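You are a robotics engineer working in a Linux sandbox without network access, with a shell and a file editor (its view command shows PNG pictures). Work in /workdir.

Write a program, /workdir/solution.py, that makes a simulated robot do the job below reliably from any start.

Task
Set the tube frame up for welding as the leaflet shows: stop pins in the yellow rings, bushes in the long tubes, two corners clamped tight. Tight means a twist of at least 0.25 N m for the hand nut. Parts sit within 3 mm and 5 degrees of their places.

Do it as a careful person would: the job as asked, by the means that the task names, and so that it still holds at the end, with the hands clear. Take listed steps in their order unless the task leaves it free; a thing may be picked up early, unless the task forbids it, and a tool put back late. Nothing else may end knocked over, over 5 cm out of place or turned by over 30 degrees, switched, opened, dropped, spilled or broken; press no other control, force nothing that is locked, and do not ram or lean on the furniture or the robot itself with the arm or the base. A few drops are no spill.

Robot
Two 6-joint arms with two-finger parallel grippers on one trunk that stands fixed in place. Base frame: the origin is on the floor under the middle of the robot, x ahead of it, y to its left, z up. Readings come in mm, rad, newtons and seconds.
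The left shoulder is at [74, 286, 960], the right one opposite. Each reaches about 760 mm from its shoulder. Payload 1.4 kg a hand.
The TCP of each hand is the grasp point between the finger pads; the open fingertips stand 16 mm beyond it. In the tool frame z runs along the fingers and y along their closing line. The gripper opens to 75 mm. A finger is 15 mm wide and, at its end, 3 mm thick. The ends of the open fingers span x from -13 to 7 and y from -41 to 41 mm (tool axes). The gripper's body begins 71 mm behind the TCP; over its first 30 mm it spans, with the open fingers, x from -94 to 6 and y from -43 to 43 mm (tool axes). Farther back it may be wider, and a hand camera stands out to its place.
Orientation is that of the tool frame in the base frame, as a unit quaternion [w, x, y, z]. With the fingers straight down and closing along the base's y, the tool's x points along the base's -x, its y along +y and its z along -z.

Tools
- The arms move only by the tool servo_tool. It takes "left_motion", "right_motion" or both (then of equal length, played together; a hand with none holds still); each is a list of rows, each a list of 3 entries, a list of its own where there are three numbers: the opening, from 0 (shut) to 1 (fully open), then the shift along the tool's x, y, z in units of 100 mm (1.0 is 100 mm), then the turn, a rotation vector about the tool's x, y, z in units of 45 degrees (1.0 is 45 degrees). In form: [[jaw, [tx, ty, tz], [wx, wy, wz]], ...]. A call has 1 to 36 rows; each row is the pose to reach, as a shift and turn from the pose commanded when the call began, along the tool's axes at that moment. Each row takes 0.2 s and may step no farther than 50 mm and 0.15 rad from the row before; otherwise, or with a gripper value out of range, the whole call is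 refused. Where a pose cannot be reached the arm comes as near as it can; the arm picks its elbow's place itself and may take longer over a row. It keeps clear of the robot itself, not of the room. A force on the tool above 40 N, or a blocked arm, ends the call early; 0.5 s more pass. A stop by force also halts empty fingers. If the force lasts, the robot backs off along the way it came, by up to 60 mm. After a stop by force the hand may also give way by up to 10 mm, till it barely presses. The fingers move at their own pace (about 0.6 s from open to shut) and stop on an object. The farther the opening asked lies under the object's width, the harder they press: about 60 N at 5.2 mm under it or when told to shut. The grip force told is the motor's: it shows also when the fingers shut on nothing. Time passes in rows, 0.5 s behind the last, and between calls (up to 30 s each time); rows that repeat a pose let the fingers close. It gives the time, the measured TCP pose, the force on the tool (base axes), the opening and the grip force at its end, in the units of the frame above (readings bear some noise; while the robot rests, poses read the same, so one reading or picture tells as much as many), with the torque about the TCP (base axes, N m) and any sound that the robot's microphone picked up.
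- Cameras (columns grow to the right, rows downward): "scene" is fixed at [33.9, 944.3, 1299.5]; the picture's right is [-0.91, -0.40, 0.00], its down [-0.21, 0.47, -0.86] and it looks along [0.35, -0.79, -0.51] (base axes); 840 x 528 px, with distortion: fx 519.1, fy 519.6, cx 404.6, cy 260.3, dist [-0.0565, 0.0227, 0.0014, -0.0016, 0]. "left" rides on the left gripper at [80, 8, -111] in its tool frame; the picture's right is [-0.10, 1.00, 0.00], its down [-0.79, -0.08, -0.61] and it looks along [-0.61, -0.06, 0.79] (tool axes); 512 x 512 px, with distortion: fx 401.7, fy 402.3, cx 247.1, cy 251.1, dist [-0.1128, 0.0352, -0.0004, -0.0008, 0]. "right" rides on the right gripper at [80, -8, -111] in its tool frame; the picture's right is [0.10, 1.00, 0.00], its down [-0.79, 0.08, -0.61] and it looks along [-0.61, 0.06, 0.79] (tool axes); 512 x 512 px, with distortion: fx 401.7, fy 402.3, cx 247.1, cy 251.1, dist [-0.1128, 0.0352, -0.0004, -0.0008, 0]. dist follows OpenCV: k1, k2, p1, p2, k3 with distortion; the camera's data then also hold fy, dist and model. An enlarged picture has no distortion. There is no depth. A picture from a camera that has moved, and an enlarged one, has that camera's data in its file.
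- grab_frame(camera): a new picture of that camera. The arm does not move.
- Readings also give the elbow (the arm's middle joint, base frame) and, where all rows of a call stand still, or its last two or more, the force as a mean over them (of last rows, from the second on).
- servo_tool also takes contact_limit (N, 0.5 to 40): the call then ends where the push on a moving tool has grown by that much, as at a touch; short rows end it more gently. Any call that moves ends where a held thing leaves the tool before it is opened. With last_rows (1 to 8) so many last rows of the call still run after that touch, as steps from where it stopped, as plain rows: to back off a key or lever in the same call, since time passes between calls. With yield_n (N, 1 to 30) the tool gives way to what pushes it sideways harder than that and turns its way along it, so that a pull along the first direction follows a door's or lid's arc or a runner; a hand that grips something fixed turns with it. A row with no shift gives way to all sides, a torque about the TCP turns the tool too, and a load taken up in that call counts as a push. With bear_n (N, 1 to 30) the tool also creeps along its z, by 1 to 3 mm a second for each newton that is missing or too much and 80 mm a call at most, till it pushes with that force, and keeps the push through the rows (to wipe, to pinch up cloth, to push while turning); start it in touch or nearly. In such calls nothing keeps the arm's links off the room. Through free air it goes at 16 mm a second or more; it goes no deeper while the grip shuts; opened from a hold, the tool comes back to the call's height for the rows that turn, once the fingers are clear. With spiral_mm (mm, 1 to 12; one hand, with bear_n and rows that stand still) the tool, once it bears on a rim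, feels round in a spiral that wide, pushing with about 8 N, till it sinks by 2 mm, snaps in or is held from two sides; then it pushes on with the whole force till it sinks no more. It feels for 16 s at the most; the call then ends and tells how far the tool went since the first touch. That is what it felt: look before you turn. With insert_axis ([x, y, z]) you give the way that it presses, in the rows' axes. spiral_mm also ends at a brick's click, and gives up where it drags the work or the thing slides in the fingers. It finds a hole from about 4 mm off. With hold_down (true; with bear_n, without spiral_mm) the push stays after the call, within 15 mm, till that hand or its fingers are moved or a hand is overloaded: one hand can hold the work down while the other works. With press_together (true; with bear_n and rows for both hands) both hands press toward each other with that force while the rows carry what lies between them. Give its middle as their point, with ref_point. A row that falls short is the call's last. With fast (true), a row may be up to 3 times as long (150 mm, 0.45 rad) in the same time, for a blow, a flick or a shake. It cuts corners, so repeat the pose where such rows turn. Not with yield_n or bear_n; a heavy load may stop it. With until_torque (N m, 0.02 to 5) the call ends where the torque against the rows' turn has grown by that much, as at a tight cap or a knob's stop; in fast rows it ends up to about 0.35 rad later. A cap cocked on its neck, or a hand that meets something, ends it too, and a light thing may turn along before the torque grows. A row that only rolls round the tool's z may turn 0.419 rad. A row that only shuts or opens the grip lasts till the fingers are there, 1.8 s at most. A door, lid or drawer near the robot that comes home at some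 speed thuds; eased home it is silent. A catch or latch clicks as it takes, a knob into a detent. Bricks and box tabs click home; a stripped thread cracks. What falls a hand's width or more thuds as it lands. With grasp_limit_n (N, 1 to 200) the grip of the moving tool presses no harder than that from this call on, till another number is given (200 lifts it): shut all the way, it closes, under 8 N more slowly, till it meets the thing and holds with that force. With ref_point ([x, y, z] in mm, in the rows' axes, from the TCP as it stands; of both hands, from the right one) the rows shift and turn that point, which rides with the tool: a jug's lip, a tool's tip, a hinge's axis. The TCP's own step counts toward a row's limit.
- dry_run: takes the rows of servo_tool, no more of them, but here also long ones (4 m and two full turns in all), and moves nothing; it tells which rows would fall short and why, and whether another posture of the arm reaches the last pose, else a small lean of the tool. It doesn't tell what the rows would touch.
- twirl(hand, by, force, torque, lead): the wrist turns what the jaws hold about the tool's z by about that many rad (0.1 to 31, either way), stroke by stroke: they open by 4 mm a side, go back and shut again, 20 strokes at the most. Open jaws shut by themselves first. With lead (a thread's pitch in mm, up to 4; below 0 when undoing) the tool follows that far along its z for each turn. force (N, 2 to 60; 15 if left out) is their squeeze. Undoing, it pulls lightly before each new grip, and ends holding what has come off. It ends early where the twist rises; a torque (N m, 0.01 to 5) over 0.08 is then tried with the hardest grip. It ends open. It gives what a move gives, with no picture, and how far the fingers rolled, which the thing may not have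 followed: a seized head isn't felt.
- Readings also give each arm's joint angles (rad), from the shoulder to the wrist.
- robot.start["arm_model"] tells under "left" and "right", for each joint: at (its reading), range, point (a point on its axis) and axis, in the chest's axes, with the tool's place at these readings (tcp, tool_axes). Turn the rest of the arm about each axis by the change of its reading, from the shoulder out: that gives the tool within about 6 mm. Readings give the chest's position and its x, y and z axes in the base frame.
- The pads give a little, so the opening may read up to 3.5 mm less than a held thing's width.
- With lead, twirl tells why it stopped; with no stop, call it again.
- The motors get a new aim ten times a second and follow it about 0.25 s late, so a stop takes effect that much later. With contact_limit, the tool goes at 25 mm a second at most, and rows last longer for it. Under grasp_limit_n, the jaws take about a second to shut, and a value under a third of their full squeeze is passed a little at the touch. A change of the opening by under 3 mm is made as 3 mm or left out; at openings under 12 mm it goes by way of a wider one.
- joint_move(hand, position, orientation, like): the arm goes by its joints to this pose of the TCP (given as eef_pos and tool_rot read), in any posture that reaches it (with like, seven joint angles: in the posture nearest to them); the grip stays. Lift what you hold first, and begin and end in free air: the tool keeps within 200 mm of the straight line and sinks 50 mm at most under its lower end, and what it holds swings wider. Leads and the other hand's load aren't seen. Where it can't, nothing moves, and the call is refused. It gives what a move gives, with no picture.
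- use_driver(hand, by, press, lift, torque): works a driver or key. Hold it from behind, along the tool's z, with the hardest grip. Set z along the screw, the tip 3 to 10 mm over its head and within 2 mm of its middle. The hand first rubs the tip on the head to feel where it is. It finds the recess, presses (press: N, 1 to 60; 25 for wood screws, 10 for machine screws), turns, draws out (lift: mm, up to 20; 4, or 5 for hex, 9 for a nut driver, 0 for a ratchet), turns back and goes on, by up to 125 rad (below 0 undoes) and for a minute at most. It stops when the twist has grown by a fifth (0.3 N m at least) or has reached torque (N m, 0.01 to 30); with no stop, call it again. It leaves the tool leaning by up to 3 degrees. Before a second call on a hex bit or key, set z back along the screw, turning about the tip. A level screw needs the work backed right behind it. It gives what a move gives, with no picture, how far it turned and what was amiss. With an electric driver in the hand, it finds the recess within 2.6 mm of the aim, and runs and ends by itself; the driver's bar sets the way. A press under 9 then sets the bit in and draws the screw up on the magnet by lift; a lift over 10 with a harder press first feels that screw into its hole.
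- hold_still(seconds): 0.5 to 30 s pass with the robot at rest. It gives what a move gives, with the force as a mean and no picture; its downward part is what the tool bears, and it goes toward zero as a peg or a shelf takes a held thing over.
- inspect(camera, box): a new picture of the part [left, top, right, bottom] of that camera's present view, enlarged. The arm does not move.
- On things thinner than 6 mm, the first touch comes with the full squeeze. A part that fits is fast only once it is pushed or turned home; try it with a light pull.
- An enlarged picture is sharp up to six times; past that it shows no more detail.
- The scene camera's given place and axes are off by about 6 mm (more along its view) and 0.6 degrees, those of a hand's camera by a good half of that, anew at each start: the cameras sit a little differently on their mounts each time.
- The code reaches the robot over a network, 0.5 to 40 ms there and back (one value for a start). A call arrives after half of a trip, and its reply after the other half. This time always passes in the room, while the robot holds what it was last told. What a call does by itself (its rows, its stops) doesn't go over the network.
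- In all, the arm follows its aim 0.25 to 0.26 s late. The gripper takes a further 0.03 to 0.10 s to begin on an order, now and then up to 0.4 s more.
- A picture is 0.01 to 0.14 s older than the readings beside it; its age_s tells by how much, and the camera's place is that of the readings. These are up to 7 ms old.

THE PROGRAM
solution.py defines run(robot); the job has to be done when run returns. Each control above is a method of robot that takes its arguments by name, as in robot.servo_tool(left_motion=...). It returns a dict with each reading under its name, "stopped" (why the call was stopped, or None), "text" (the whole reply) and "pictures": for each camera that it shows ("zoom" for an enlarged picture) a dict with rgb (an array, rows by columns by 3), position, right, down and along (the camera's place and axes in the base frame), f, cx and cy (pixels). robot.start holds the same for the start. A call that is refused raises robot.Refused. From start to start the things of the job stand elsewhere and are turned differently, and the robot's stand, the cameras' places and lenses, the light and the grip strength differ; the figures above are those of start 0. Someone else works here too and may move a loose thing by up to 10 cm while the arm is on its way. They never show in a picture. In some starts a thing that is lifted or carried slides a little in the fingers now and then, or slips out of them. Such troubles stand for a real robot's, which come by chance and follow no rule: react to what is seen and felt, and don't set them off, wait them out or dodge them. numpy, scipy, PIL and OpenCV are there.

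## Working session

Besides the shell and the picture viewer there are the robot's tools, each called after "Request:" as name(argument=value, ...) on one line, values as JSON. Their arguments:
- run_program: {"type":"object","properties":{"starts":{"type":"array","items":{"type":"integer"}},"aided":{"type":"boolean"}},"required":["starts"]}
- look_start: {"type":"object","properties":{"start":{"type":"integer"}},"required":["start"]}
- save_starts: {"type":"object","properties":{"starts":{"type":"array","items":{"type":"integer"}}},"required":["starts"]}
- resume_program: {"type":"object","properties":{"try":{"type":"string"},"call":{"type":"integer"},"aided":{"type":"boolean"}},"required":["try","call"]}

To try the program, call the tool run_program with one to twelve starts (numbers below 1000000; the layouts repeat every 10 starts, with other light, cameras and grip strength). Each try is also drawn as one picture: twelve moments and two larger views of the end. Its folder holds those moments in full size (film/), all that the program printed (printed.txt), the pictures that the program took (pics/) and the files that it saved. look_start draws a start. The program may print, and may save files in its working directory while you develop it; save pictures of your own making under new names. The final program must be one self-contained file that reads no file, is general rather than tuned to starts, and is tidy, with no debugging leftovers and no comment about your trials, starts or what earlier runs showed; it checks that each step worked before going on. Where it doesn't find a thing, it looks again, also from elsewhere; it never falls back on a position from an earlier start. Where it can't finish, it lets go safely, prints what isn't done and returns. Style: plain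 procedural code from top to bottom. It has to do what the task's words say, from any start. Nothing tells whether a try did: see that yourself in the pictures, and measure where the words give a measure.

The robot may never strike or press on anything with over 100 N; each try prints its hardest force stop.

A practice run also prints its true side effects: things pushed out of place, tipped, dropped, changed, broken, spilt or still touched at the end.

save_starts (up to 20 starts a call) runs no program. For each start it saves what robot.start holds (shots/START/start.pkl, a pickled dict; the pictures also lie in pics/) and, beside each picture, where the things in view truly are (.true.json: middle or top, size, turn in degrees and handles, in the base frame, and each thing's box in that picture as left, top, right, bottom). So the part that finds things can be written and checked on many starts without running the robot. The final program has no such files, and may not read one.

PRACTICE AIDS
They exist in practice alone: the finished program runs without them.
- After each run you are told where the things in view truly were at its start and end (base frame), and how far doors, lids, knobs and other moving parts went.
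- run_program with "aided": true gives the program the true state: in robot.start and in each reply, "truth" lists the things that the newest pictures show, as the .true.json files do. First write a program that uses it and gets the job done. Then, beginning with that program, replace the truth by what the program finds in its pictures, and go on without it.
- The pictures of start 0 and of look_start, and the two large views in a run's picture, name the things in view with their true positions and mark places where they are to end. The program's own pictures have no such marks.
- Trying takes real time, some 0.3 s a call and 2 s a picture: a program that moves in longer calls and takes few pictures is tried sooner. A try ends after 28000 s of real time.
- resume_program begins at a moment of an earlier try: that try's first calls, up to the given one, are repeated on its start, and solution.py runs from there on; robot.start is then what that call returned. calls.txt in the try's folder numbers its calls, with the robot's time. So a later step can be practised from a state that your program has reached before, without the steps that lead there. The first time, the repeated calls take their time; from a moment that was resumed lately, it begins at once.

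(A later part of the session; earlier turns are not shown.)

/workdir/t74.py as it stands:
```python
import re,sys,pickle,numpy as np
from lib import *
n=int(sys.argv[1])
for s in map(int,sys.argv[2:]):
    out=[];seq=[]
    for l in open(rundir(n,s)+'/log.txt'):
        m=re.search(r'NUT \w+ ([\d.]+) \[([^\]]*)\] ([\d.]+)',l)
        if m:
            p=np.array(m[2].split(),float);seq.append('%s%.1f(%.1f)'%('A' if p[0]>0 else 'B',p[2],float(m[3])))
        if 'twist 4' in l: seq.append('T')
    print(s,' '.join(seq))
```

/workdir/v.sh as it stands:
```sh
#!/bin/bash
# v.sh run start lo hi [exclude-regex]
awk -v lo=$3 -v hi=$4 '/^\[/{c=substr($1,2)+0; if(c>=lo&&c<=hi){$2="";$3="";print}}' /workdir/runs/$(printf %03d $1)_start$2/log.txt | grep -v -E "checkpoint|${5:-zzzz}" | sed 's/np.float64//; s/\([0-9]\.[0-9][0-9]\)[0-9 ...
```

Request:
run_program(starts=[70,71,72,73,74,75,76,77,78,79])

```text
start 70: the program ran to its end; ended at 1917 s after 1064 calls; force stops 0; side effects: none; picture: runs/024_start70/film.png
truly, at the start (base frame, mm): stop pin middle [313.0, -107.0, 760.0], turned 51.0 degrees; stop pin middle [700.0, -170.0, 760.0], turned -135.0 degrees; stop pin middle [505.0, -374.0, 760.0], turned 91.0 degrees; stop pin middle [496.0, -248.0, 760.0], turned -127.0 degrees; stop pin middle [686.0, -276.0, 760.0], turned -146.0 degrees; stop pin middle [398.0, -315.0, 760.0], turned 119.0 degrees; stop pin middle [555.0, -397.0, 752.0], turned -180.0 degrees; stop pin middle [667.0, -241.0, 752.0], turned 90.0 degrees; long tube middle [477.0, 293.0, 752.0], turned 0.0 degrees; long tube middle [587.0, 356.0, 752.0], turned 5.0 degrees; short tube middle [377.0, 566.0, 752.0], turned -14.0 degrees; short tube middle [575.0,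 445.0, 752.0], turned -11.0 degrees; bronze bush middle [625.0, -454.0, 759.0], turned 106.0 degrees; clamp bar middle [490.0, -158.0, 747.0], turned -106.0 degrees; thick washer middle [740.0, -374.0, 744.0], turned -96.0 degrees; bronze bush middle [642.0, -334.0, 751.0], turned 84.0 degrees
truly, at the end (base frame, mm): stop pin middle [380.0, 0.0, 775.0], turned 31.0 degrees; stop pin middle [529.0, 251.0, 775.0], turned -146.0 degrees; stop pin middle [380.0, 200.0, 775.0], turned -110.0 degrees; stop pin middle [580.0, 0.0, 775.0], turned -44.0 degrees; stop pin middle [430.0, 250.0, 775.0], turned -114.0 degrees; stop pin middle [580.0, 200.0, 775.0], turned 21.0 degrees; long tube middle [555.0, 100.0, 786.0], turned 90.0 degrees; long tube middle [405.0, 99.0, 786.0], turned -90.0 degrees; short tube middle [481.0, 226.0, 786.0], turned -180.0 degrees; short tube middle [479.0, -26.0, 786.0], turned 0.0 degrees; bronze bush middle [404.0, 99.0, 794.0], turned 125.0 degrees; clamp bar middle [530.0, 0.0, 806.0], turned -135.0 degrees; thick washer middle [430.0, 201.0, 817.0], turned -35.0 degrees; bronze bush middle [555.0, 99.0, 794.0], turned 96.0 degrees; clamp bar middle [430.0, 200.0, 806.0], turned 45.0 degrees; thick washer middle [529.0, 0.0, 817.0], turned 2.0 degrees

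start 71: the program ran to its end; ended at 1572 s after 857 calls; force stops 0; side effects: none; picture: runs/024_start71/film.png
truly, at the start (base frame, mm): stop pin middle [541.0, -132.0, 760.0], turned -175.0 degrees; stop pin middle [216.0, -325.0, 760.0], turned -23.0 degrees; stop pin middle [246.0, -605.0, 760.0], turned -60.0 degrees; stop pin middle [360.0, -517.0, 760.0], turned 117.0 degrees; stop pin middle [393.0, -661.0, 760.0], turned -72.0 degrees; stop pin middle [545.0, -694.0, 760.0], turned -104.0 degrees; stop pin middle [310.0, -542.0, 760.0], turned -137.0 degrees; stop pin middle [396.0, -530.0, 752.0], turned 111.0 degrees; long tube middle [414.0, 91.0, 752.0], turned 180.0 degrees; long tube middle [380.0, 19.0, 752.0], turned -5.0 degrees; short tube middle [440.0, 312.0, 752.0], turned -137.0 degrees; short tube middle [500.0, 167.0, 752.0], turned -21.0 degrees; bronze bush middle [597.0, -565.0, 759.0], turned -21.0 degrees; clamp bar middle [434.0, -753.0, 747.0], turned -110.0 degrees; thick washer middle [337.0, -719.0, 744.0], turned -161.0 degrees; bronze bush middle [301.0, -398.0, 759.0], turned -28.0 degrees
truly, at the end (base frame, mm): stop pin middle [480.0, -100.0, 775.0], turned 5.0 degrees; stop pin middle [280.0, -100.0, 775.0], turned -43.0 degrees; stop pin middle [280.0, -300.0, 775.0], turned -110.0 degrees; stop pin middle [330.0, -350.0, 775.0], turned 118.0 degrees; stop pin middle [480.0, -300.0, 775.0], turned -2.0 degrees; stop pin middle [430.0, -50.0, 775.0], turned -64.0 degrees; stop pin middle [430.0, -350.0, 775.0], turned 12.0 degrees; stop pin middle [330.0, -50.0, 775.0], turned -94.0 degrees; long tube middle [455.0, -200.0, 786.0], turned 90.0 degrees; long tube middle [305.0, -199.0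, 786.0], turned -90.0 degrees; short tube middle [380.0, -75.0, 786.0], turned 180.0 degrees; short tube middle [381.0, -326.0, 786.0], turned 0.0 degrees; bronze bush middle [455.0, -200.0, 794.0], turned -1.0 degrees; clamp bar middle [330.0, -100.0, 806.0], turned -135.0 degrees; thick washer middle [330.0, -100.0, 817.0], turned 44.0 degrees; bronze bush middle [305.0, -199.0, 794.0], turned 72.0 degrees

start 72: the program ran to its end; ended at 1915 s after 1070 calls; force stops 0; side effects: none; picture: runs/024_start72/film.png
truly, at the start (base frame, mm): stop pin middle [509.0, -140.0, 760.0], turned 172.0 degrees; stop pin middle [340.0, -217.0, 760.0], turned 169.0 degrees; stop pin middle [490.0, -321.0, 760.0], turned -172.0 degrees; stop pin middle [441.0, -304.0, 760.0], turned 7.0 degrees; stop pin middle [481.0, -388.0, 760.0], turned 37.0 degrees; stop pin middle [700.0, -324.0, 760.0], turned 19.0 degrees; stop pin middle [782.0, -404.0, 752.0], turned -12.0 degrees; stop pin middle [464.0, -218.0, 760.0], turned 141.0 degrees; long tube middle [589.0, 330.0, 752.0], turned 179.0 degrees; long tube middle [506.0, 276.0, 752.0], turned -5.0 degrees; short tube middle [658.0, 474.0, 752.0], turned -177.0 degrees; short tube middle [431.0, 433.0, 752.0], turned 34.0 degrees; bronze bush middle [537.0, -367.0, 759.0], turned 8.0 degrees; clamp bar middle [571.0, -502.0, 747.0], turned -80.0 degrees; thick washer middle [473.0, -447.0, 744.0], turned 20.0 degrees; bronze bush middle [520.0, -275.0, 759.0], turned -34.0 degrees
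truly, at the end (base frame, mm): stop pin middle [580.0, 200.0, 775.0], turned -41.0 degrees; stop pin middle [430.0, -50.0, 775.0], turned 100.0 degrees; stop pin middle [580.0, -100.0, 775.0], turned -163.0 degrees; stop pin middle [430.0, 150.0, 775.0], turned -34.0 degrees; stop pin middle [630.0, -50.0, 775.0], turned 137.0 degrees; stop pin middle [480.0, 200.0, 775.0], turned 48.0 degrees; stop pin middle [630.0, 150.0, 775.0], turned 98.0 degrees; stop pin middle [480.0, -100.0, 775.0], turned 31.0 degrees; long tube middle [605.0, 50.0, 786.0], turned 90.0 degrees; long tube middle [455.0, 50.0, 786.0], turned -90.0 degrees; short tube middle [531.0, 175.0, 786.0], turned -180.0 degrees; short tube middle [529.0, -75.0, 786.0], turned 0.0 degrees; bronze bush middle [605.0, 50.0, 794.0], turned 108.0 degrees; clamp bar middle [480.0, 150.0, 806.0], turned 45.0 degrees; thick washer middle [580.0, -50.0, 817.0], turned 154.0 degrees; bronze bush middle [455.0, 50.0, 794.0], turned 96.0 degrees

start 73: the program ran to its end; ended at 2136 s after 1156 calls; force stops 0; side effects: none; picture: runs/024_start73/film.png
truly, at the start (base frame, mm): stop pin middle [448.0, -357.0, 760.0], turned -162.0 degrees; stop pin middle [510.0, -303.0, 760.0], turned -128.0 degrees; stop pin middle [674.0, 5.0, 752.0], turned -41.0 degrees; stop pin middle [652.0, -94.0, 760.0], turned -24.0 degrees; stop pin middle [311.0, -222.0, 760.0], turned 37.0 degrees; stop pin middle [534.0, -395.0, 752.0], turned 87.0 degrees; stop pin middle [697.0, -362.0, 760.0], turned 70.0 degrees; stop pin middle [359.0, -209.0, 760.0], turned 72.0 degrees; long tube middle [459.0, 391.0, 752.0], turned -179.0 degrees; long tube middle [526.0, 315.0, 752.0], turned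 2.0 degrees; short tube middle [551.0, 597.0, 752.0], turned -61.0 degrees; short tube middle [367.0, 446.0, 752.0], turned 0.0 degrees; bronze bush middle [755.0, -277.0, 759.0], turned 136.0 degrees; clamp bar middle [714.0, -189.0, 747.0], turned -99.0 degrees; thick washer middle [642.0, -39.0, 744.0], turned 34.0 degrees; bronze bush middle [697.0, -414.0, 759.0], turned 98.0 degrees
truly, at the end (base frame, mm): stop pin middle [380.0, 200.0, 775.0], turned 0.0 degrees; stop pin middle [580.0, 200.0, 775.0], turned -165.0 degrees; stop pin middle [580.0, 0.0, 775.0], turned -44.0 degrees; stop pin middle [380.0, 0.0, 775.0], turned -82.0 degrees; stop pin middle [530.0, 251.0, 775.0], turned -93.0 degrees; stop pin middle [430.0, 250.0, 775.0], turned 70.0 degrees; long tube middle [556.0, 101.0, 786.0], turned 90.0 degrees; long tube middle [404.0, 100.0, 786.0], turned -90.0 degrees; short tube middle [480.0, 226.0, 786.0], turned -180.0 degrees; short tube middle [480.0, -25.0, 786.0], turned 0.0 degrees; bronze bush middle [556.0, 101.0, 794.0], turned 165.0 degrees; clamp bar middle [430.0, 200.0, 806.0], turned -136.0 degrees; thick washer middle [530.0, 1.0, 817.0], turned 64.0 degrees; bronze bush middle [404.0, 100.0, 794.0], turned 107.0 degrees; clamp bar middle [530.0, 0.0, 806.0], turned 45.0 degrees; thick washer middle [430.0, 200.0, 817.0], turned 17.0 degrees

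start 74: the program ran to its end; ended at 2003 s after 1211 calls; force stops 0; side effects: none; picture: runs/024_start74/film.png
truly, at the start (base frame, mm): stop pin middle [331.0, -110.0, 760.0], turned 149.0 degrees; stop pin middle [457.0, -152.0, 760.0], turned -166.0 degrees; stop pin middle [731.0, -215.0, 760.0], turned 78.0 degrees; stop pin middle [502.0, -226.0, 760.0], turned 99.0 degrees; stop pin middle [381.0, -185.0, 760.0], turned 133.0 degrees; stop pin middle [391.0, -318.0, 760.0], turned 66.0 degrees; stop pin middle [725.0, -298.0, 760.0], turned 126.0 degrees; stop pin middle [741.0, -395.0, 760.0], turned -59.0 degrees; long tube middle [522.0, 345.0, 752.0], turned -178.0 degrees; long tube middle [492.0, 292.0, 752.0], turned -3.0 degrees; short tube middle [618.0, 530.0, 752.0], turned 142.0 degrees; short tube middle [569.0, 428.0, 752.0], turned 177.0 degrees; bronze bush middle [501.0, -319.0, 759.0], turned -170.0 degrees; clamp bar middle [593.0, -466.0, 747.0], turned 178.0 degrees; thick washer middle [357.0, -304.0, 744.0], turned -52.0 degrees; bronze bush middle [475.0, -391.0, 759.0], turned 107.0 degrees
truly, at the end (base frame, mm): stop pin middle [430.0, -50.0, 775.0], turned -149.0 degrees; stop pin middle [480.0, -100.0, 775.0], turned -81.0 degrees; stop pin middle [580.0, 200.0, 775.0], turned 88.0 degrees; stop pin middle [580.0, -100.0, 775.0], turned 144.0 degrees; stop pin middle [430.0, 150.0, 775.0], turned -168.0 degrees; stop pin middle [630.0, -50.0, 775.0], turned 146.0 degrees; stop pin middle [480.0, 200.0, 775.0], turned 144.0 degrees; stop pin middle [630.0, 150.0, 775.0], turned -100.0 degrees; long tube middle [605.0, 51.0, 786.0], turned 90.0 degrees; long tube middle [454.0, 50.0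, 786.0], turned -90.0 degrees; short tube middle [530.0, -75.0, 786.0], turned 0.0 degrees; short tube middle [531.0, 176.0, 786.0], turned 180.0 degrees; bronze bush middle [454.0, 51.0, 794.0], turned -162.0 degrees; clamp bar middle [480.0, 151.0, 806.0], turned -135.0 degrees; thick washer middle [480.0, 150.0, 817.0], turned -7.0 degrees; bronze bush middle [604.0, 51.0, 794.0], turned -123.0 degrees

start 75: the program ran to its end; ended at 2010 s after 1181 calls; force stops 0; side effects: none; picture: runs/024_start75/film.png
truly, at the start (base frame, mm): stop pin middle [449.0, -218.0, 760.0], turned -72.0 degrees; stop pin middle [333.0, -377.0, 760.0], turned -75.0 degrees; stop pin middle [345.0, -235.0, 760.0], turned -64.0 degrees; stop pin middle [633.0, -187.0, 760.0], turned 34.0 degrees; stop pin middle [499.0, -239.0, 771.0], turned -79.0 degrees; stop pin middle [493.0, -440.0, 760.0], turned 39.0 degrees; stop pin middle [446.0, -139.0, 760.0], turned 104.0 degrees; stop pin middle [281.0, -167.0, 760.0], turned 87.0 degrees; long tube middle [406.0, 398.0, 752.0], turned -178.0 degrees; long tube middle [405.0, 298.0, 752.0], turned -1.0 degrees; short tube middle [360.0, 624.0, 752.0], turned 68.0 degrees; short tube middle [325.0, 488.0, 752.0], turned 14.0 degrees; bronze bush middle [295.0, -293.0, 759.0], turned -103.0 degrees; clamp bar middle [270.0, -43.0, 747.0], turned 114.0 degrees; thick washer middle [408.0, -298.0, 744.0], turned -156.0 degrees; bronze bush middle [492.0, -101.0, 751.0], turned 151.0 degrees
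truly, at the end (base frame, mm): stop pin middle [380.0, 250.0, 775.0], turned -46.0 degrees; stop pin middle [330.0, 200.0, 775.0], turned -95.0 degrees; stop pin middle [530.0, 201.0, 775.0], turned 64.0 degrees; stop pin middle [530.0, 0.0, 775.0], turned -179.0 degrees; stop pin middle [480.0, 251.0, 775.0], turned 100.0 degrees; stop pin middle [380.0, -50.0, 775.0], turned -176.0 degrees; stop pin middle [330.0, 0.0, 775.0], turned -13.0 degrees; long tube middle [505.0, 100.0, 786.0], turned 90.0 degrees; long tube middle [355.0, 100.0, 786.0], turned -90.0 degrees; short tube middle [430.0, 225.0, 786.0], turned -180.0 degrees; short tube middle [430.0, -24.0, 786.0], turned 0.0 degrees; bronze bush middle [355.0, 100.0, 794.0], turned 57.0 degrees; clamp bar middle [380.0, 200.0, 806.0], turned -134.0 degrees; thick washer middle [380.0, 201.0, 817.0], turned -140.0 degrees; bronze bush middle [504.0, 100.0, 794.0], turned 31.0 degrees; clamp bar middle [480.0, 0.0, 806.0], turned 45.0 degrees

start 76: the program ran to its end; ended at 1860 s after 1082 calls; force stops 0; side effects: none; picture: runs/024_start76/film.png
truly, at the start (base frame, mm): stop pin middle [638.0, 63.0, 760.0], turned -24.0 degrees; stop pin middle [554.0, -98.0, 760.0], turned 65.0 degrees; stop pin middle [392.0, -213.0, 760.0], turned -82.0 degrees; stop pin middle [385.0, -296.0, 760.0], turned 139.0 degrees; stop pin middle [415.0, -132.0, 760.0], turned 97.0 degrees; stop pin middle [451.0, -289.0, 760.0], turned 95.0 degrees; stop pin middle [650.0, -195.0, 760.0], turned 143.0 degrees; stop pin middle [658.0, -419.0, 760.0], turned -109.0 degrees; long tube middle [519.0, 406.0, 752.0], turned 175.0 degrees; long tube middle [524.0, 316.0, 752.0], turned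 2.0 degrees; short tube middle [525.0, 623.0, 752.0], turned 81.0 degrees; short tube middle [456.0, 477.0, 752.0], turned -5.0 degrees; bronze bush middle [540.0, -435.0, 759.0], turned 66.0 degrees; clamp bar middle [322.0, -9.0, 747.0], turned -88.0 degrees; thick washer middle [420.0, -375.0, 744.0], turned 135.0 degrees; bronze bush middle [296.0, -100.0, 759.0], turned -104.0 degrees
truly, at the end (base frame, mm): stop pin middle [380.0, 200.0, 775.0], turned 37.0 degrees; stop pin middle [380.0, 0.0, 775.0], turned 11.0 degrees; stop pin middle [580.0, 200.0, 775.0], turned -132.0 degrees; stop pin middle [430.0, -50.0, 775.0], turned 176.0 degrees; stop pin middle [530.0, 250.0, 775.0], turned 147.0 degrees; stop pin middle [430.0, 250.0, 775.0], turned -59.0 degrees; long tube middle [556.0, 100.0, 786.0], turned 90.0 degrees; long tube middle [405.0, 99.0, 786.0], turned -90.0 degrees; short tube middle [481.0, 226.0, 786.0], turned -180.0 degrees; short tube middle [480.0, -25.0, 786.0], turned 0.0 degrees; clamp bar middle [430.0, 200.0, 806.0], turned 45.0 degrees; bronze bush middle [405.0, 99.0, 794.0], turned 6.0 degrees; hand nut middle [430.0, 200.0, 837.0], turned 8.0 degrees

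start 77: the program ran to its end; ended at 1834 s after 1061 calls; force stops 0; side effects: none; picture: runs/024_start77/film.png
truly, at the start (base frame, mm): stop pin middle [247.0, -394.0, 760.0], turned -19.0 degrees; stop pin middle [356.0, -661.0, 760.0], turned -71.0 degrees; stop pin middle [534.0, -337.0, 760.0], turned 28.0 degrees; stop pin middle [514.0, -714.0, 760.0], turned -91.0 degrees; stop pin middle [562.0, -536.0, 760.0], turned 0.0 degrees; stop pin middle [292.0, -533.0, 760.0], turned 142.0 degrees; stop pin middle [459.0, -719.0, 760.0], turned -111.0 degrees; stop pin middle [291.0, -603.0, 760.0], turned 104.0 degrees; long tube middle [404.0, 310.0, 752.0], turned 176.0 degrees; long tube middle [401.0, 30.0, 752.0], turned 8.0 degrees; short tube middle [394.0, 229.0, 752.0], turned -172.0 degrees; short tube middle [522.0, 139.0, 752.0], turned -156.0 degrees; bronze bush middle [586.0, -475.0, 759.0], turned -78.0 degrees; clamp bar middle [397.0, -446.0, 747.0], turned 79.0 degrees; thick washer middle [651.0, -578.0, 744.0], turned -103.0 degrees; bronze bush middle [256.0, -474.0, 759.0], turned -100.0 degrees
truly, at the end (base frame, mm): stop pin middle [330.0, -350.0, 775.0], turned -89.0 degrees; stop pin middle [280.0, -100.0, 775.0], turned 79.0 degrees; stop pin middle [480.0, -300.0, 775.0], turned 58.0 degrees; stop pin middle [330.0, -50.0, 775.0], turned 50.0 degrees; stop pin middle [480.0, -100.0, 775.0], turned 31.0 degrees; stop pin middle [430.0, -350.0, 775.0], turned -68.0 degrees; stop pin middle [430.0, -50.0, 775.0], turned -91.0 degrees; stop pin middle [280.0, -300.0, 775.0], turned -76.0 degrees; long tube middle [304.0, -200.0, 786.0], turned 90.0 degrees; long tube middle [456.0, -200.0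, 786.0], turned 90.0 degrees; short tube middle [380.0, -325.0, 786.0], turned 0.0 degrees; short tube middle [382.0, -74.0, 786.0], turned -180.0 degrees; bronze bush middle [456.0, -200.0, 794.0], turned -58.0 degrees; clamp bar middle [430.0, -301.0, 806.0], turned -134.0 degrees; thick washer middle [330.0, -99.0, 817.0], turned -30.0 degrees; bronze bush middle [305.0, -200.0, 794.0], turned -161.0 degrees

start 78: the program ran to its end; ended at 1971 s after 1151 calls; force stops 0; side effects: none; picture: runs/024_start78/film.png
truly, at the start (base frame, mm): stop pin middle [372.0, -256.0, 760.0], turned -11.0 degrees; stop pin middle [425.0, -102.0, 760.0], turned -160.0 degrees; stop pin middle [314.0, -175.0, 760.0], turned -16.0 degrees; stop pin middle [447.0, -381.0, 760.0], turned -17.0 degrees; stop pin middle [403.0, -302.0, 760.0], turned -80.0 degrees; stop pin middle [301.0, -340.0, 760.0], turned -153.0 degrees; stop pin middle [514.0, -281.0, 760.0], turned -29.0 degrees; stop pin middle [697.0, -244.0, 760.0], turned -164.0 degrees; long tube middle [599.0, 395.0, 752.0], turned -179.0 degrees; long tube middle [400.0, 322.0, 752.0], turned 172.0 degrees; short tube middle [547.0, 581.0, 752.0], turned -53.0 degrees; short tube middle [373.0, 471.0, 752.0], turned 0.0 degrees; bronze bush middle [753.0, -397.0, 759.0], turned -97.0 degrees; clamp bar middle [473.0, -197.0, 747.0], turned -87.0 degrees; thick washer middle [318.0, -385.0, 744.0], turned 25.0 degrees; bronze bush middle [428.0, -217.0, 759.0], turned 9.0 degrees
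truly, at the end (base frame, mm): stop pin middle [380.0, 200.0, 775.0], turned 129.0 degrees; stop pin middle [380.0, 0.0, 775.0], turned 56.0 degrees; stop pin middle [430.0, 251.0, 775.0], turned 83.0 degrees; stop pin middle [580.0, 0.0, 775.0], turned -169.0 degrees; stop pin middle [580.0, 200.0, 775.0], turned -114.0 degrees; stop pin middle [530.0, 251.0, 775.0], turned -174.0 degrees; long tube middle [404.0, 100.0, 786.0], turned -90.0 degrees; long tube middle [556.0, 100.0, 786.0], turned 90.0 degrees; short tube middle [481.0, 226.0, 786.0], turned -180.0 degrees; short tube middle [479.0, -25.0, 786.0], turned 0.0 degrees; bronze bush middle [556.0, 99.0, 794.0], turned -17.0 degrees; clamp bar middle [530.0, 1.0, 806.0], turned -135.0 degrees; thick washer middle [530.0, 1.0, 817.0], turned -1.0 degrees; bronze bush middle [404.0, 101.0, 794.0], turned 68.0 degrees; clamp bar middle [430.0, 201.0, 806.0], turned -135.0 degrees; thick washer middle [430.0, 201.0, 817.0], turned 75.0 degrees

start 79: the program ran to its end; ended at 1970 s after 1151 calls; force stops 0; side effects: none; picture: runs/024_start79/film.png
truly, at the start (base frame, mm): stop pin middle [520.0, -458.0, 760.0], turned 2.0 degrees; stop pin middle [496.0, -189.0, 760.0], turned 128.0 degrees; stop pin middle [489.0, -412.0, 760.0], turned 50.0 degrees; stop pin middle [472.0, -352.0, 760.0], turned 117.0 degrees; stop pin middle [342.0, -142.0, 760.0], turned -132.0 degrees; stop pin middle [595.0, -461.0, 760.0], turned -125.0 degrees; stop pin middle [615.0, -142.0, 760.0], turned 91.0 degrees; stop pin middle [536.0, -375.0, 752.0], turned 90.0 degrees; long tube middle [532.0, 359.0, 752.0], turned -5.0 degrees; long tube middle [544.0, 271.0, 752.0], turned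 -7.0 degrees; short tube middle [571.0, 510.0, 752.0], turned -76.0 degrees; short tube middle [398.0, 521.0, 752.0], turned 90.0 degrees; bronze bush middle [680.0, -78.0, 759.0], turned 126.0 degrees; clamp bar middle [756.0, -348.0, 747.0], turned 6.0 degrees; thick washer middle [371.0, -277.0, 744.0], turned -162.0 degrees; bronze bush middle [612.0, -511.0, 759.0], turned -166.0 degrees
truly, at the end (base frame, mm): stop pin middle [480.0, 201.0, 775.0], turned 41.0 degrees; stop pin middle [480.0, -100.0, 775.0], turned -142.0 degrees; stop pin middle [430.0, 151.0, 775.0], turned -148.0 degrees; stop pin middle [580.0, -100.0, 775.0], turned 67.0 degrees; stop pin middle [430.0, -49.0, 775.0], turned -60.0 degrees; stop pin middle [630.0, -50.0, 775.0], turned -56.0 degrees; stop pin middle [580.0, 201.0, 775.0], turned 34.0 degrees; stop pin middle [630.0, 150.0, 775.0], turned -160.0 degrees; long tube middle [604.0, 50.0, 786.0], turned 90.0 degrees; long tube middle [454.0, 50.0, 786.0], turned -90.0 degrees; short tube middle [531.0, 176.0, 786.0], turned -180.0 degrees; short tube middle [530.0, -75.0, 786.0], turned 0.0 degrees; bronze bush middle [604.0, 50.0, 794.0], turned 136.0 degrees; clamp bar middle [580.0, -50.0, 806.0], turned 46.0 degrees; thick washer middle [580.0, -49.0, 817.0], turned 130.0 degrees; bronze bush middle [454.0, 51.0, 794.0], turned -156.0 degrees
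```

```bash
cd /workdir; ./v.sh 24 77 230 480 'trim|sight|settled|pushed|shove' 170
```

```text
[231 seen pin 1.05 [-0. -0. -0.] [ 0.13 -3.36 -1.74]
[234 closed 22.8 [-2.49 0.8 -3.74 0.91 0.06 -0.59]
[239 grip 0.72 0.79 [ 0. 0.51 -0.29 -0.11]
[248 dip [ 1.98 -1.83 5.1 ] [ 1.58 0.68 -3.6 -0.49 -0.05 0.39] [ 0.04 0.74 -0.01 -0.14 -0.6 -0.01]
[253 PUT pin 0.1 [ 0. -0. 0.] [-11.87 -10.65 -3.76]
[253 MISHAP a pin is not where it was left
[261 REVIEWED 3 {} [('pin', (0.92), array([ -50., -150., 2.]), array([0., 0., 1.]))]
[261 MOVE long tube [ 20.76 230.14 -21.5 ] [75.3 0. ] right 0.1 [0/0>0/0 gaps [8, 8]]
[263 seen long tube 1.09 [-0. 0. -0.] [1.99 0.78 0.78]
[269 closed 24.8 [ 1.04 0.38 -0.55 -0.15 -0.14 -0.04]
[273 grip 0.87 0.92 [ 0.65 0.26 0.38 -0.13]
[282 dip [ 2.73 -5.1 10.66] [ 0.48 -0.32 -0.91 -0.72 -0.32 -0.17] [-0.11 0.02 -0.37 0.2 0.37 -0.25]
[287 PUT long tube 1.09 [-0. -0. 0.1] [-4.48 -0.57 0.14]
[287 MOVE long tube [ 23.03 511.22 -21.5 ] [-75. 325.] left 2.6 [0/0>0/0 gaps [8, 8]]
[290 seen long tube 1.08 [-0. 0. 0.01] [-0.13 -0.89 -0.23]
[293 closed 24.8 [-0.23 -0.04 0.03 0.09 0.13 -0.18]
[296 grip 0.89 0.93 [ 0.24 -0.11 0.32 -0.55]
[304 dip [ 3.92 -0.19 6.03] [ 0.66 -0.09 -0.09 -0.5 0.13 0.03] [ 0.03 0.88 -0.29 0.99 0.13 -0.15]
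[308 PUT long tube 1.09 [-0. 0. 0.13] [ 1.26 -0.6 -0.26]
[308 MOVE long tube [-73.74 324.4 -21.5 ] [-75.3 0. ] right 0.2 [0/0>0/0 gaps [8, 8]]
[313 seen long tube 1.09 [ 0. -0. -0.08] [ 2.64 -0.14 0.63]
[320 closed 24.8 [-0.76 -0.43 -0.3 0.74 -0.34 0.02]
[321 REPLY | stopped in row 8 (right hand): the held thing left the tool; the commanded pose is now the measured one
[321 MISHAP the right arm stopped: stopped in row 8 (right hand): the held thing left the tool; the commanded pose is now the measured one
[332 REVIEWED 3 {'long tube': 0} [('long tube', (0.98), array([-72., 321., -22.]), array([0., 0., 1.]))]
[332 MOVE long tube [-72.21 320.67 -21.5 ] [-75.3 0. ] right 0.2 [0/0>0/0 gaps [8, 8]]
[337 seen long tube 1.09 [ 0. -0. -0.17] [ 1.44 -0.24 0.21]
[340 closed 24.8 [-1.43 0.59 1.05 0.04 -0.08 0.02]
[342 REPLY | stopped in row 18 (right hand): the held thing left the tool; the commanded pose is now the measured one
[342 MISHAP the right arm stopped: stopped in row 18 (right hand): the held thing left the tool; the commanded pose is now the measured one
[355 REVIEWED 3 {'long tube': 0} [('long tube', (0.97), array([-62., 272., -22.]), array([ 0., -0., 1.]))]
[355 MOVE long tube [-62.2 272.36 -21.5 ] [-75.3 0. ] right 0.4 [0/0>0/0 gaps [8, 8]]
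[357 seen long tube 1.1 [-0. -0. -0.17] [0.69 0.68 0.53]
[364 closed 24.8 [-0.39 -0.4 -0.69 0.6 0.26 0.4 ]
[368 grip 0.99 0.97 [ 0.24 0.05 -0.35 -0.15]
[384 dip [-0.81 6.83 10.8 ] [-2.4 5.35 0.32 -0.47 -0.01 0.05] [-0.06 1.17 -0.59 -1.41 -1.11 0.45]
[388 PUT long tube 1.07 [-0. -0. -0.24] [7.05 1.08 0.41]
[398 INSPECT long tube 1.02 [70.77 -0.24 12.5 ] -89.87 4.54 0.13
[398 INSPECT long tube 1.03 [-68.19 0.61 12.48] 89.82 7.14 0.18
[398 NUDGE long tube right [-0. 0. 7.5] [8]
[403 seen long tube 1.08 [0. 0. 0.02] [ 0.06 -0.39 0.49]
[407 closed 24.8 [-0.58 0.18 -0.44 -0.09 -0.15 0.11]
[407 wanted [-7.11 -0.61] 0.18
[415 NUDGE long tube right [-0. 0. 7.5] [8]
[418 seen long tube 1.06 [ 0. 0. -0.03] [0.06 0.11 0.11]
[421 closed 24.8 [ 1.13 0.69 0.43 -0.37 -0.36 0.04]
[421 wanted [4.53 0.24] -0.13
[440 INSPECT long tube 0.99 [75.76 -0.27 12.51] -90.07 0.54 0.07
[440 INSPECT long tube 1.02 [-75.49 -0.89 12.51] 89.95 0.91 0.05
[440 MOVE short tube [143.04 339.29 -21.5 ] [ 0. 125.3] left 0.4 [9/0>9/0 gaps [8, 8]]
[444 seen short tube 0.43 [ 0. -0. -1.68] [0.32 2.84 0.26]
[444 MISHAP a short tube is not where it should be
[456 REVIEWED 3 {'short tube': 0} [('short tube', (0.88), array([142., 346., -22.]), array([-0., -0., 1.]))]
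[456 MOVE short tube [142.32 345.7 -21.5 ] [ 0. 125.3] left 0.4 [10/0>9/0 gaps [8, 8]]
[458 seen short tube 1.09 [0. 0. 0.] [ 0.5 1.13 -1.02]
[461 closed 24.8 [-0.93 1. -1.32 -0.53 -0.23 -0.25]
[465 grip 0.85 0.95 [ 0.73 -0.06 -0.19 -0.24]
[469 dip [ 1.83 -1.55 7.28] [-0.56 1.37 -4.3 -1.14 -0.41 0.13] [ 0.12 -0.04 -2. 1.15 -1.07 0.04]
[476 PUT short tube 1.08 [ 0. -0. -0.01] [-0.46 0.27 0.59]
[476 MOVE short tube [ 14.76 429.18 -21.5 ] [-25. 325.] left 2.9 [0/0>0/0 gaps [8, 8]]
[479 seen short tube 1.09 [ 0. -0. 0.2] [ 0.04 0.55 -0.39]
```

View /workdir/runs/024_start77/film.png

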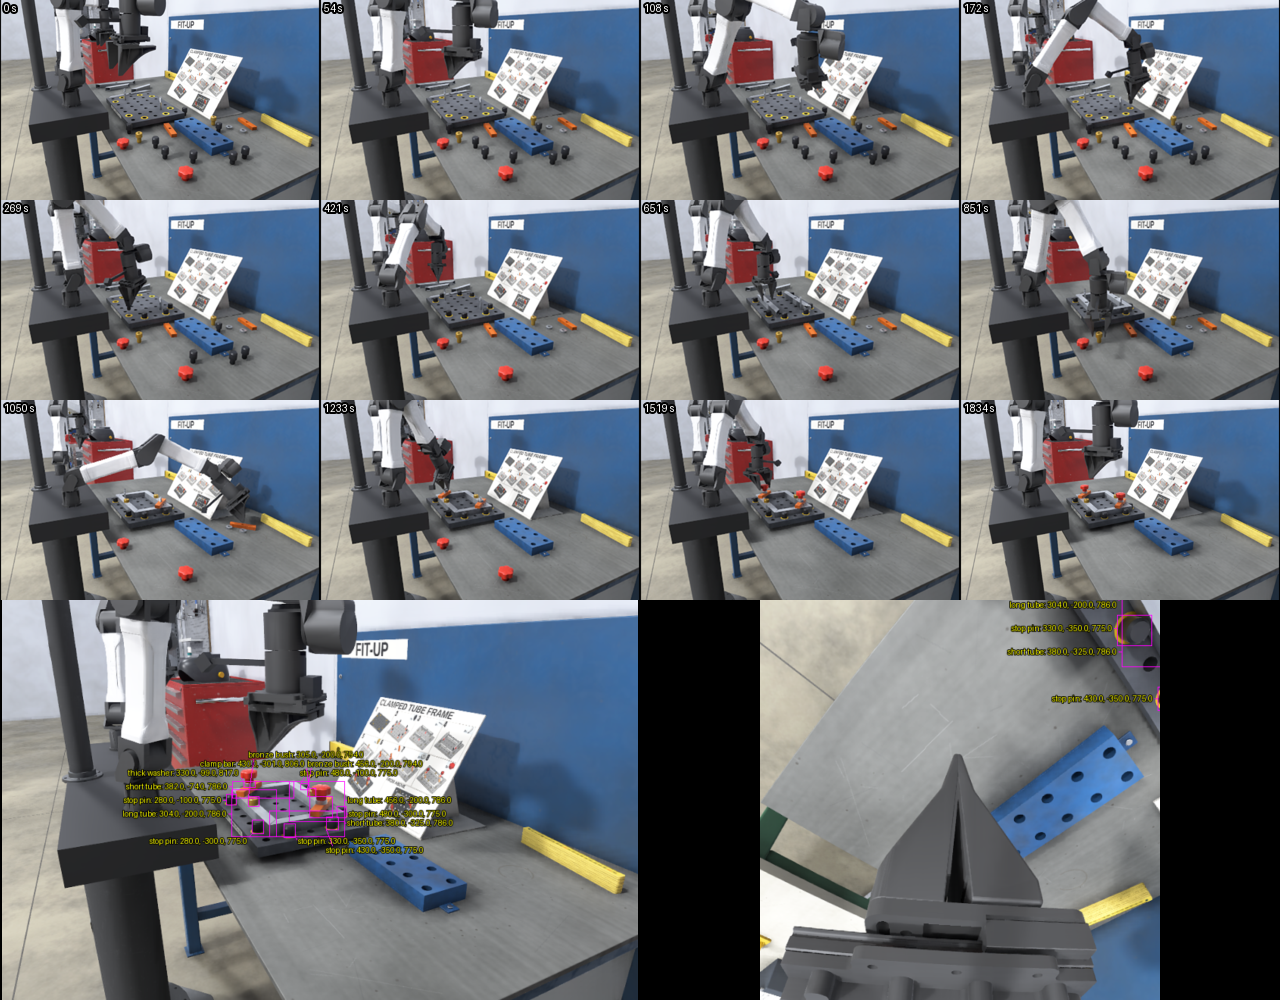

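```bash
cd /workdir && for s in 70 71 72 73 74 75 76 78 79; do echo "== $s misses $(grep -c ' MISS ' runs/024_start$s/log.txt) nudges $(grep -c NUDGE runs/024_start$s/log.txt) $(awk '/ MOVE /{if(k!=""&&m>1)printf "%s:%d ",k,m; k=$5; m=0} / MISS /{m++}' runs/024_start$s/log.txt)"; grep -E "MISHAP|SEARCH|GONE|PLUMB" runs/024_start$s/log.txt | awk '{$2="";$3="";print}' | sed 's/np.float64//; s/array//g; s/\([0-9]\.[0-9]\)[0-9]*/\1/g; s/stopped in row//' | tr -s ' ' | cut -c1-80; done; python3 t74.py 24 70 71 72 73 74 75 76 77 78 79
```

```text
== 70 misses 2 nudges 5 
[337 MISHAP a long tube is not where it should be
[663 MISHAP a bar is not where it should be
[790 PLUMB [-2.4 0.6 10.3 0.2 0.7 -0.2] [-0.0 0.9 0.3 3.1 -0.0 0.1]
== 71 misses 3 nudges 2 
== 72 misses 2 nudges 4 
[758 PLUMB [-2.4 -2.2 15.8 0.1 -1.1 0.3] [0.2 1.2 0.5 3.2 0.1 0.0]
== 73 misses 3 nudges 2 
[192 MISHAP the fingers did not get down beside a pin
[234 MISHAP a pin is not where it was left
[354 MISHAP the left arm stopped: 7 (left hand): the held thing left the tool; t
[397 MISHAP a pin is not where it was left
== 74 misses 13 nudges 3 pin:3 bush:4 
[508 MISHAP a short tube is not where it should be
[535 MISHAP a short tube did not come down at its place
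[841 PLUMB [-2.5 0.3 13.4 0.5 0.1 0.0] [ 0.0 1.5 -0.4 3.3 0.0 0.0]
== 75 misses 5 nudges 7 pin:2 
[128 MISHAP the right arm stopped: 7 (right hand): the held thing left the tool;
[180 MISHAP a pin is not where it was left
[891 PLUMB [-1.6 -0.7 10.4 0.4 0.7 0.0] [ 0.0 1.1 0.0 2.7 -0.3 0.0]
== 76 misses 13 nudges 2 bush:8 
[244 MISHAP a pin is not where it should be
[488 MISHAP the left arm stopped: 3 (left hand): the held thing left the tool; t
[620 MISHAP a bush would not go in
[792 MISHAP the right arm stopped: 15 (right hand): the held thing left the tool
== 78 misses 10 nudges 5 washer:3 
[189 MISHAP the right arm stopped: 7 (right hand): the held thing left the tool;
[198 GONE bush [ -51.0 -317.2 -15. ]
[892 PLUMB [-0.6 0.5 9.1 0.1 0.5 0.2] [-0.0 0.5 0.6 2.9 -0.0 0.1]
== 79 misses 9 nudges 2 pin:2 
[462 MISHAP a short tube is not where it should be
[473 MISHAP a short tube is not where it should be
[483 MISHAP a short tube is not where it should be
[523 MISHAP a short tube is not where it should be
70 B71.2(72.0) B68.4(68.2) B65.5(65.4) T B63.1(63.1) A72.5(72.0) A69.8(69.5) A66.6(66.8) T A64.0(63.8)
71 B71.5(72.0) B68.4(68.5) B65.1(65.4) T B62.8(62.7) A71.5(72.0) A68.5(68.6) A65.5(65.5) T A63.0(63.0)
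72 A72.3(72.0) A68.7(69.3) A65.9(65.8) T A64.1(63.0) T T A63.8(64.0) B71.5(72.0) B68.3(68.5) B65.4(65.3) T B62.9(63.0)
73 B71.4(72.0) B68.2(68.4) B65.8(65.2) T B63.0(63.4) A71.7(72.0) A68.5(68.7) A65.8(65.6) T A63.2(63.1)
74 A72.5(72.0) A69.0(69.8) A66.2(66.1) A63.2(63.4) T A63.3(63.0) B71.6(72.0) B68.1(68.6) B65.3(65.1) T B63.0(62.9)
75 B71.7(72.0) B68.6(68.7) B65.6(65.6) T B62.7(63.1) A71.5(72.0) A68.6(68.5) A65.9(65.6) T A63.0(63.3)
76 B71.8(72.0) B68.7(69.0) B65.2(65.7) T B63.0(62.5) A71.9(72.0) A69.4(69.2) A66.5(66.4) T A63.5(63.5)
77 B71.3(72.0) B68.5(68.3) B65.4(65.5) T B63.1(62.9) A70.9(72.0) A68.2(68.0) A65.7(65.2) T A62.7(63.3)
78 A72.3(72.0) A69.2(69.3) A66.1(66.2) T A63.8(63.4) B71.7(72.0) B68.2(68.6) B65.0(65.2) T B62.9(62.5)
79 B71.5(72.0) B68.7(68.5) B65.7(65.7) T B63.0(63.3) A72.4(72.0) A68.8(69.6) A65.8(65.9) A63.6(62.9) T A63.6(63.6)
```

```bash
cd /workdir; ls; wc -l src/*.py; cat build.py; cat dbg.py; ls runs 2>/dev/null | tail -5; ls -d */ | head -50
```

```text
build.py
dbg.py
e1.py
e2.py
e3.py
e4.py
ed.py
exp_head.py
fake.py
fit3.py
kin.py
lib.py
lint.py
mont.py
old
pics
q.sh
r.py
runs
shots
solution.py
src
st0.pkl
st1.pkl
st1b.pkl
start0
t10.py
t11.py
t12.py
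t13.py
t20.py
t21.py
t22.py
t23.py
t24.py
t25.py
t26.py
t3.py
t30.py
t31.py
t32.py
t33.py
t4.py
t40.py
t41.py
t42.py
t43.py
t44.py
t45.py
t46.py
t47.py
t48.py
t49.py
t5.py
t50.py
t51.py
t52.py
t53.py
t54.py
t55.py
t56.py
t57.py
t58.py
t59.py
t6.py
t60.py
t61.py
t62.py
t63.py
t64.py
t65.py
t66.py
t67.py
t68.py
t69.py
t7.py
t70.py
t71.py
t72.py
t73.py
t74.py
t75.py
t76.py
t77.py
t78.py
t8.py
t9.py
two.sh
v.sh
vis0.py
    77 src/p0_head.py
   111 src/p1_arm.py
    80 src/p2_shapes.py
   218 src/p3_see.py
   138 src/p4_fit.py
   225 src/p5_search.py
   354 src/p6_plan.py
   265 src/p7_move.py
   174 src/p8_look.py
   610 src/p9_job.py
  2252 total
import sys,glob
s=''.join(open(f).read() for f in sorted(glob.glob('/workdir/src/p*.py')))
if sys.argv[1:]==['final']: s=''.join(l for l in s.splitlines(True) if not l.rstrip().endswith('# DBG'))
else:
    s+=open('/workdir/dbg.py').read()
    for f in sys.argv[1:]: s+=open(f).read()
open('/workdir/solution.py','w').write(s);compile(s,'solution.py','exec');print(len(s.splitlines()),'lines')


# ---- development only
import pickle, time, os, traceback
np.set_printoptions(precision=2, suppress=True, linewidth=200)
LOG = dict(moves=[], views=[], calls=0, t=0, pics=0)
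def say(*a):
    with open('log.txt', 'a') as f: print('[%d %.0fs %s]' % (LOG['calls'], LOG['t'], time.strftime('%M:%S')), *[round(float(x), 2) if isinstance(x, (float, np.floating)) else x for x in a], file=f)
def log_move(hand, commands, reply):
    a = STATE[hand]
    LOG['moves'].append(dict(hand=hand, call=LOG['calls'], before=a['command'], commands=commands, read=a['read'], held=a['held'] and a['held']['kind'], force=reply[hand + '_wrist_force'], torque=reply[hand + '_ft_torque'], width=a['width'], jaw=a['jaw'], stopped=reply['stopped'], t=reply['t']))
    if reply['stopped'] or 'short' in reply['text'] or 'heard' in reply['text'] or 'sound' in reply['text']: say('REPLY', ' | '.join(l for l in reply['text'].split('\n') if not l.startswith(('left_', 'right_', 'chest', 't:')))[:400])
def log_view(view):
    view['call'] = LOG['calls']; LOG['views'].append(view)
    if len(LOG['views']) > 2: LOG['views'][-3] = light(LOG['views'][-3])
def light(view):
    return {k: v for k, v in view.items() if k not in ('rgb', 'frame', 'free')}
def checkpoint(tag):
    S = {k: v for k, v in STATE.items() if k not in ('robot', 'views')}
    pickle.dump(S, open('state_%04d.pkl' % LOG['calls'], 'wb')); say('checkpoint', tag)
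    flush()
def flush():
    pickle.dump(dict(moves=LOG['moves'], views=[light(v) for v in LOG['views']]), open('log.pkl', 'wb'))
def off(hand, tool, point=10 * Z):
    T = tool_now(hand); d = carry(T, [point])[0] - carry(tool, [point])[0]
    x = tool[:3, 1] * [1, 1, 0]; x /= length(x)
    return np.r_[d @ np.cross(x, Z), d @ x, d[2], step_of(inverse(tool) @ T)[3:] / DEG]
def describe(m):
    f = lambda T: '%d/%d' % (np.degrees(np.arccos(np.clip(-(T @ m['grasp']['tool'])[2, 2], -1, 1))) * -np.sign((T @ m['grasp']['tool'])[2, 0] + 1e-6), np.degrees(np.arcsin(np.clip((T @ m['grasp']['tool'])[2, 1], -1, 1))))
    return '%s %.1f [%s>%s gaps %s]' % (m['hand'], m['cost'], f(m['taken']), f(m['left']), m['gaps']) + ' ROUGH %d' % m['grasp']['width'] * int(m['grasp']['rough'])
def resume(robot, path, calls):
    STATE.update(pickle.load(open(path, 'rb'))); STATE['robot'] = robot; LOG['calls'] = calls; note(robot.start)
T0 = time.time(); CAP = [6000, 1900]
class Counted:
    def __init__(self, robot): self.r = robot; self.start = robot.start; self.Refused = robot.Refused
    def __getattr__(self, name):
        def call(**k):
            if os.path.exists('/workdir/STOP') or os.path.exists('STOP') or time.time() - T0 > CAP[0] or LOG['calls'] > CAP[1]: raise KeyboardInterrupt('cap')
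            r = getattr(self.r, name)(**k); LOG['calls'] += 1; LOG['t'] = r.get('t', LOG['t']); LOG['last'] = r
            return r
        return call
_run = run
def run(robot):
    try: _run(Counted(robot))
    except BaseException: say(traceback.format_exc()); print(traceback.format_exc()[-600:])
    checkpoint('end')
    import resource; say('memory', resource.getrusage(0).ru_maxrss // 1000, 'cpu', time.process_time(), 'real', time.time() - T0)
024_start75
024_start76
024_start77
024_start78
024_start79
old/
pics/
runs/
shots/
src/
start0/
```

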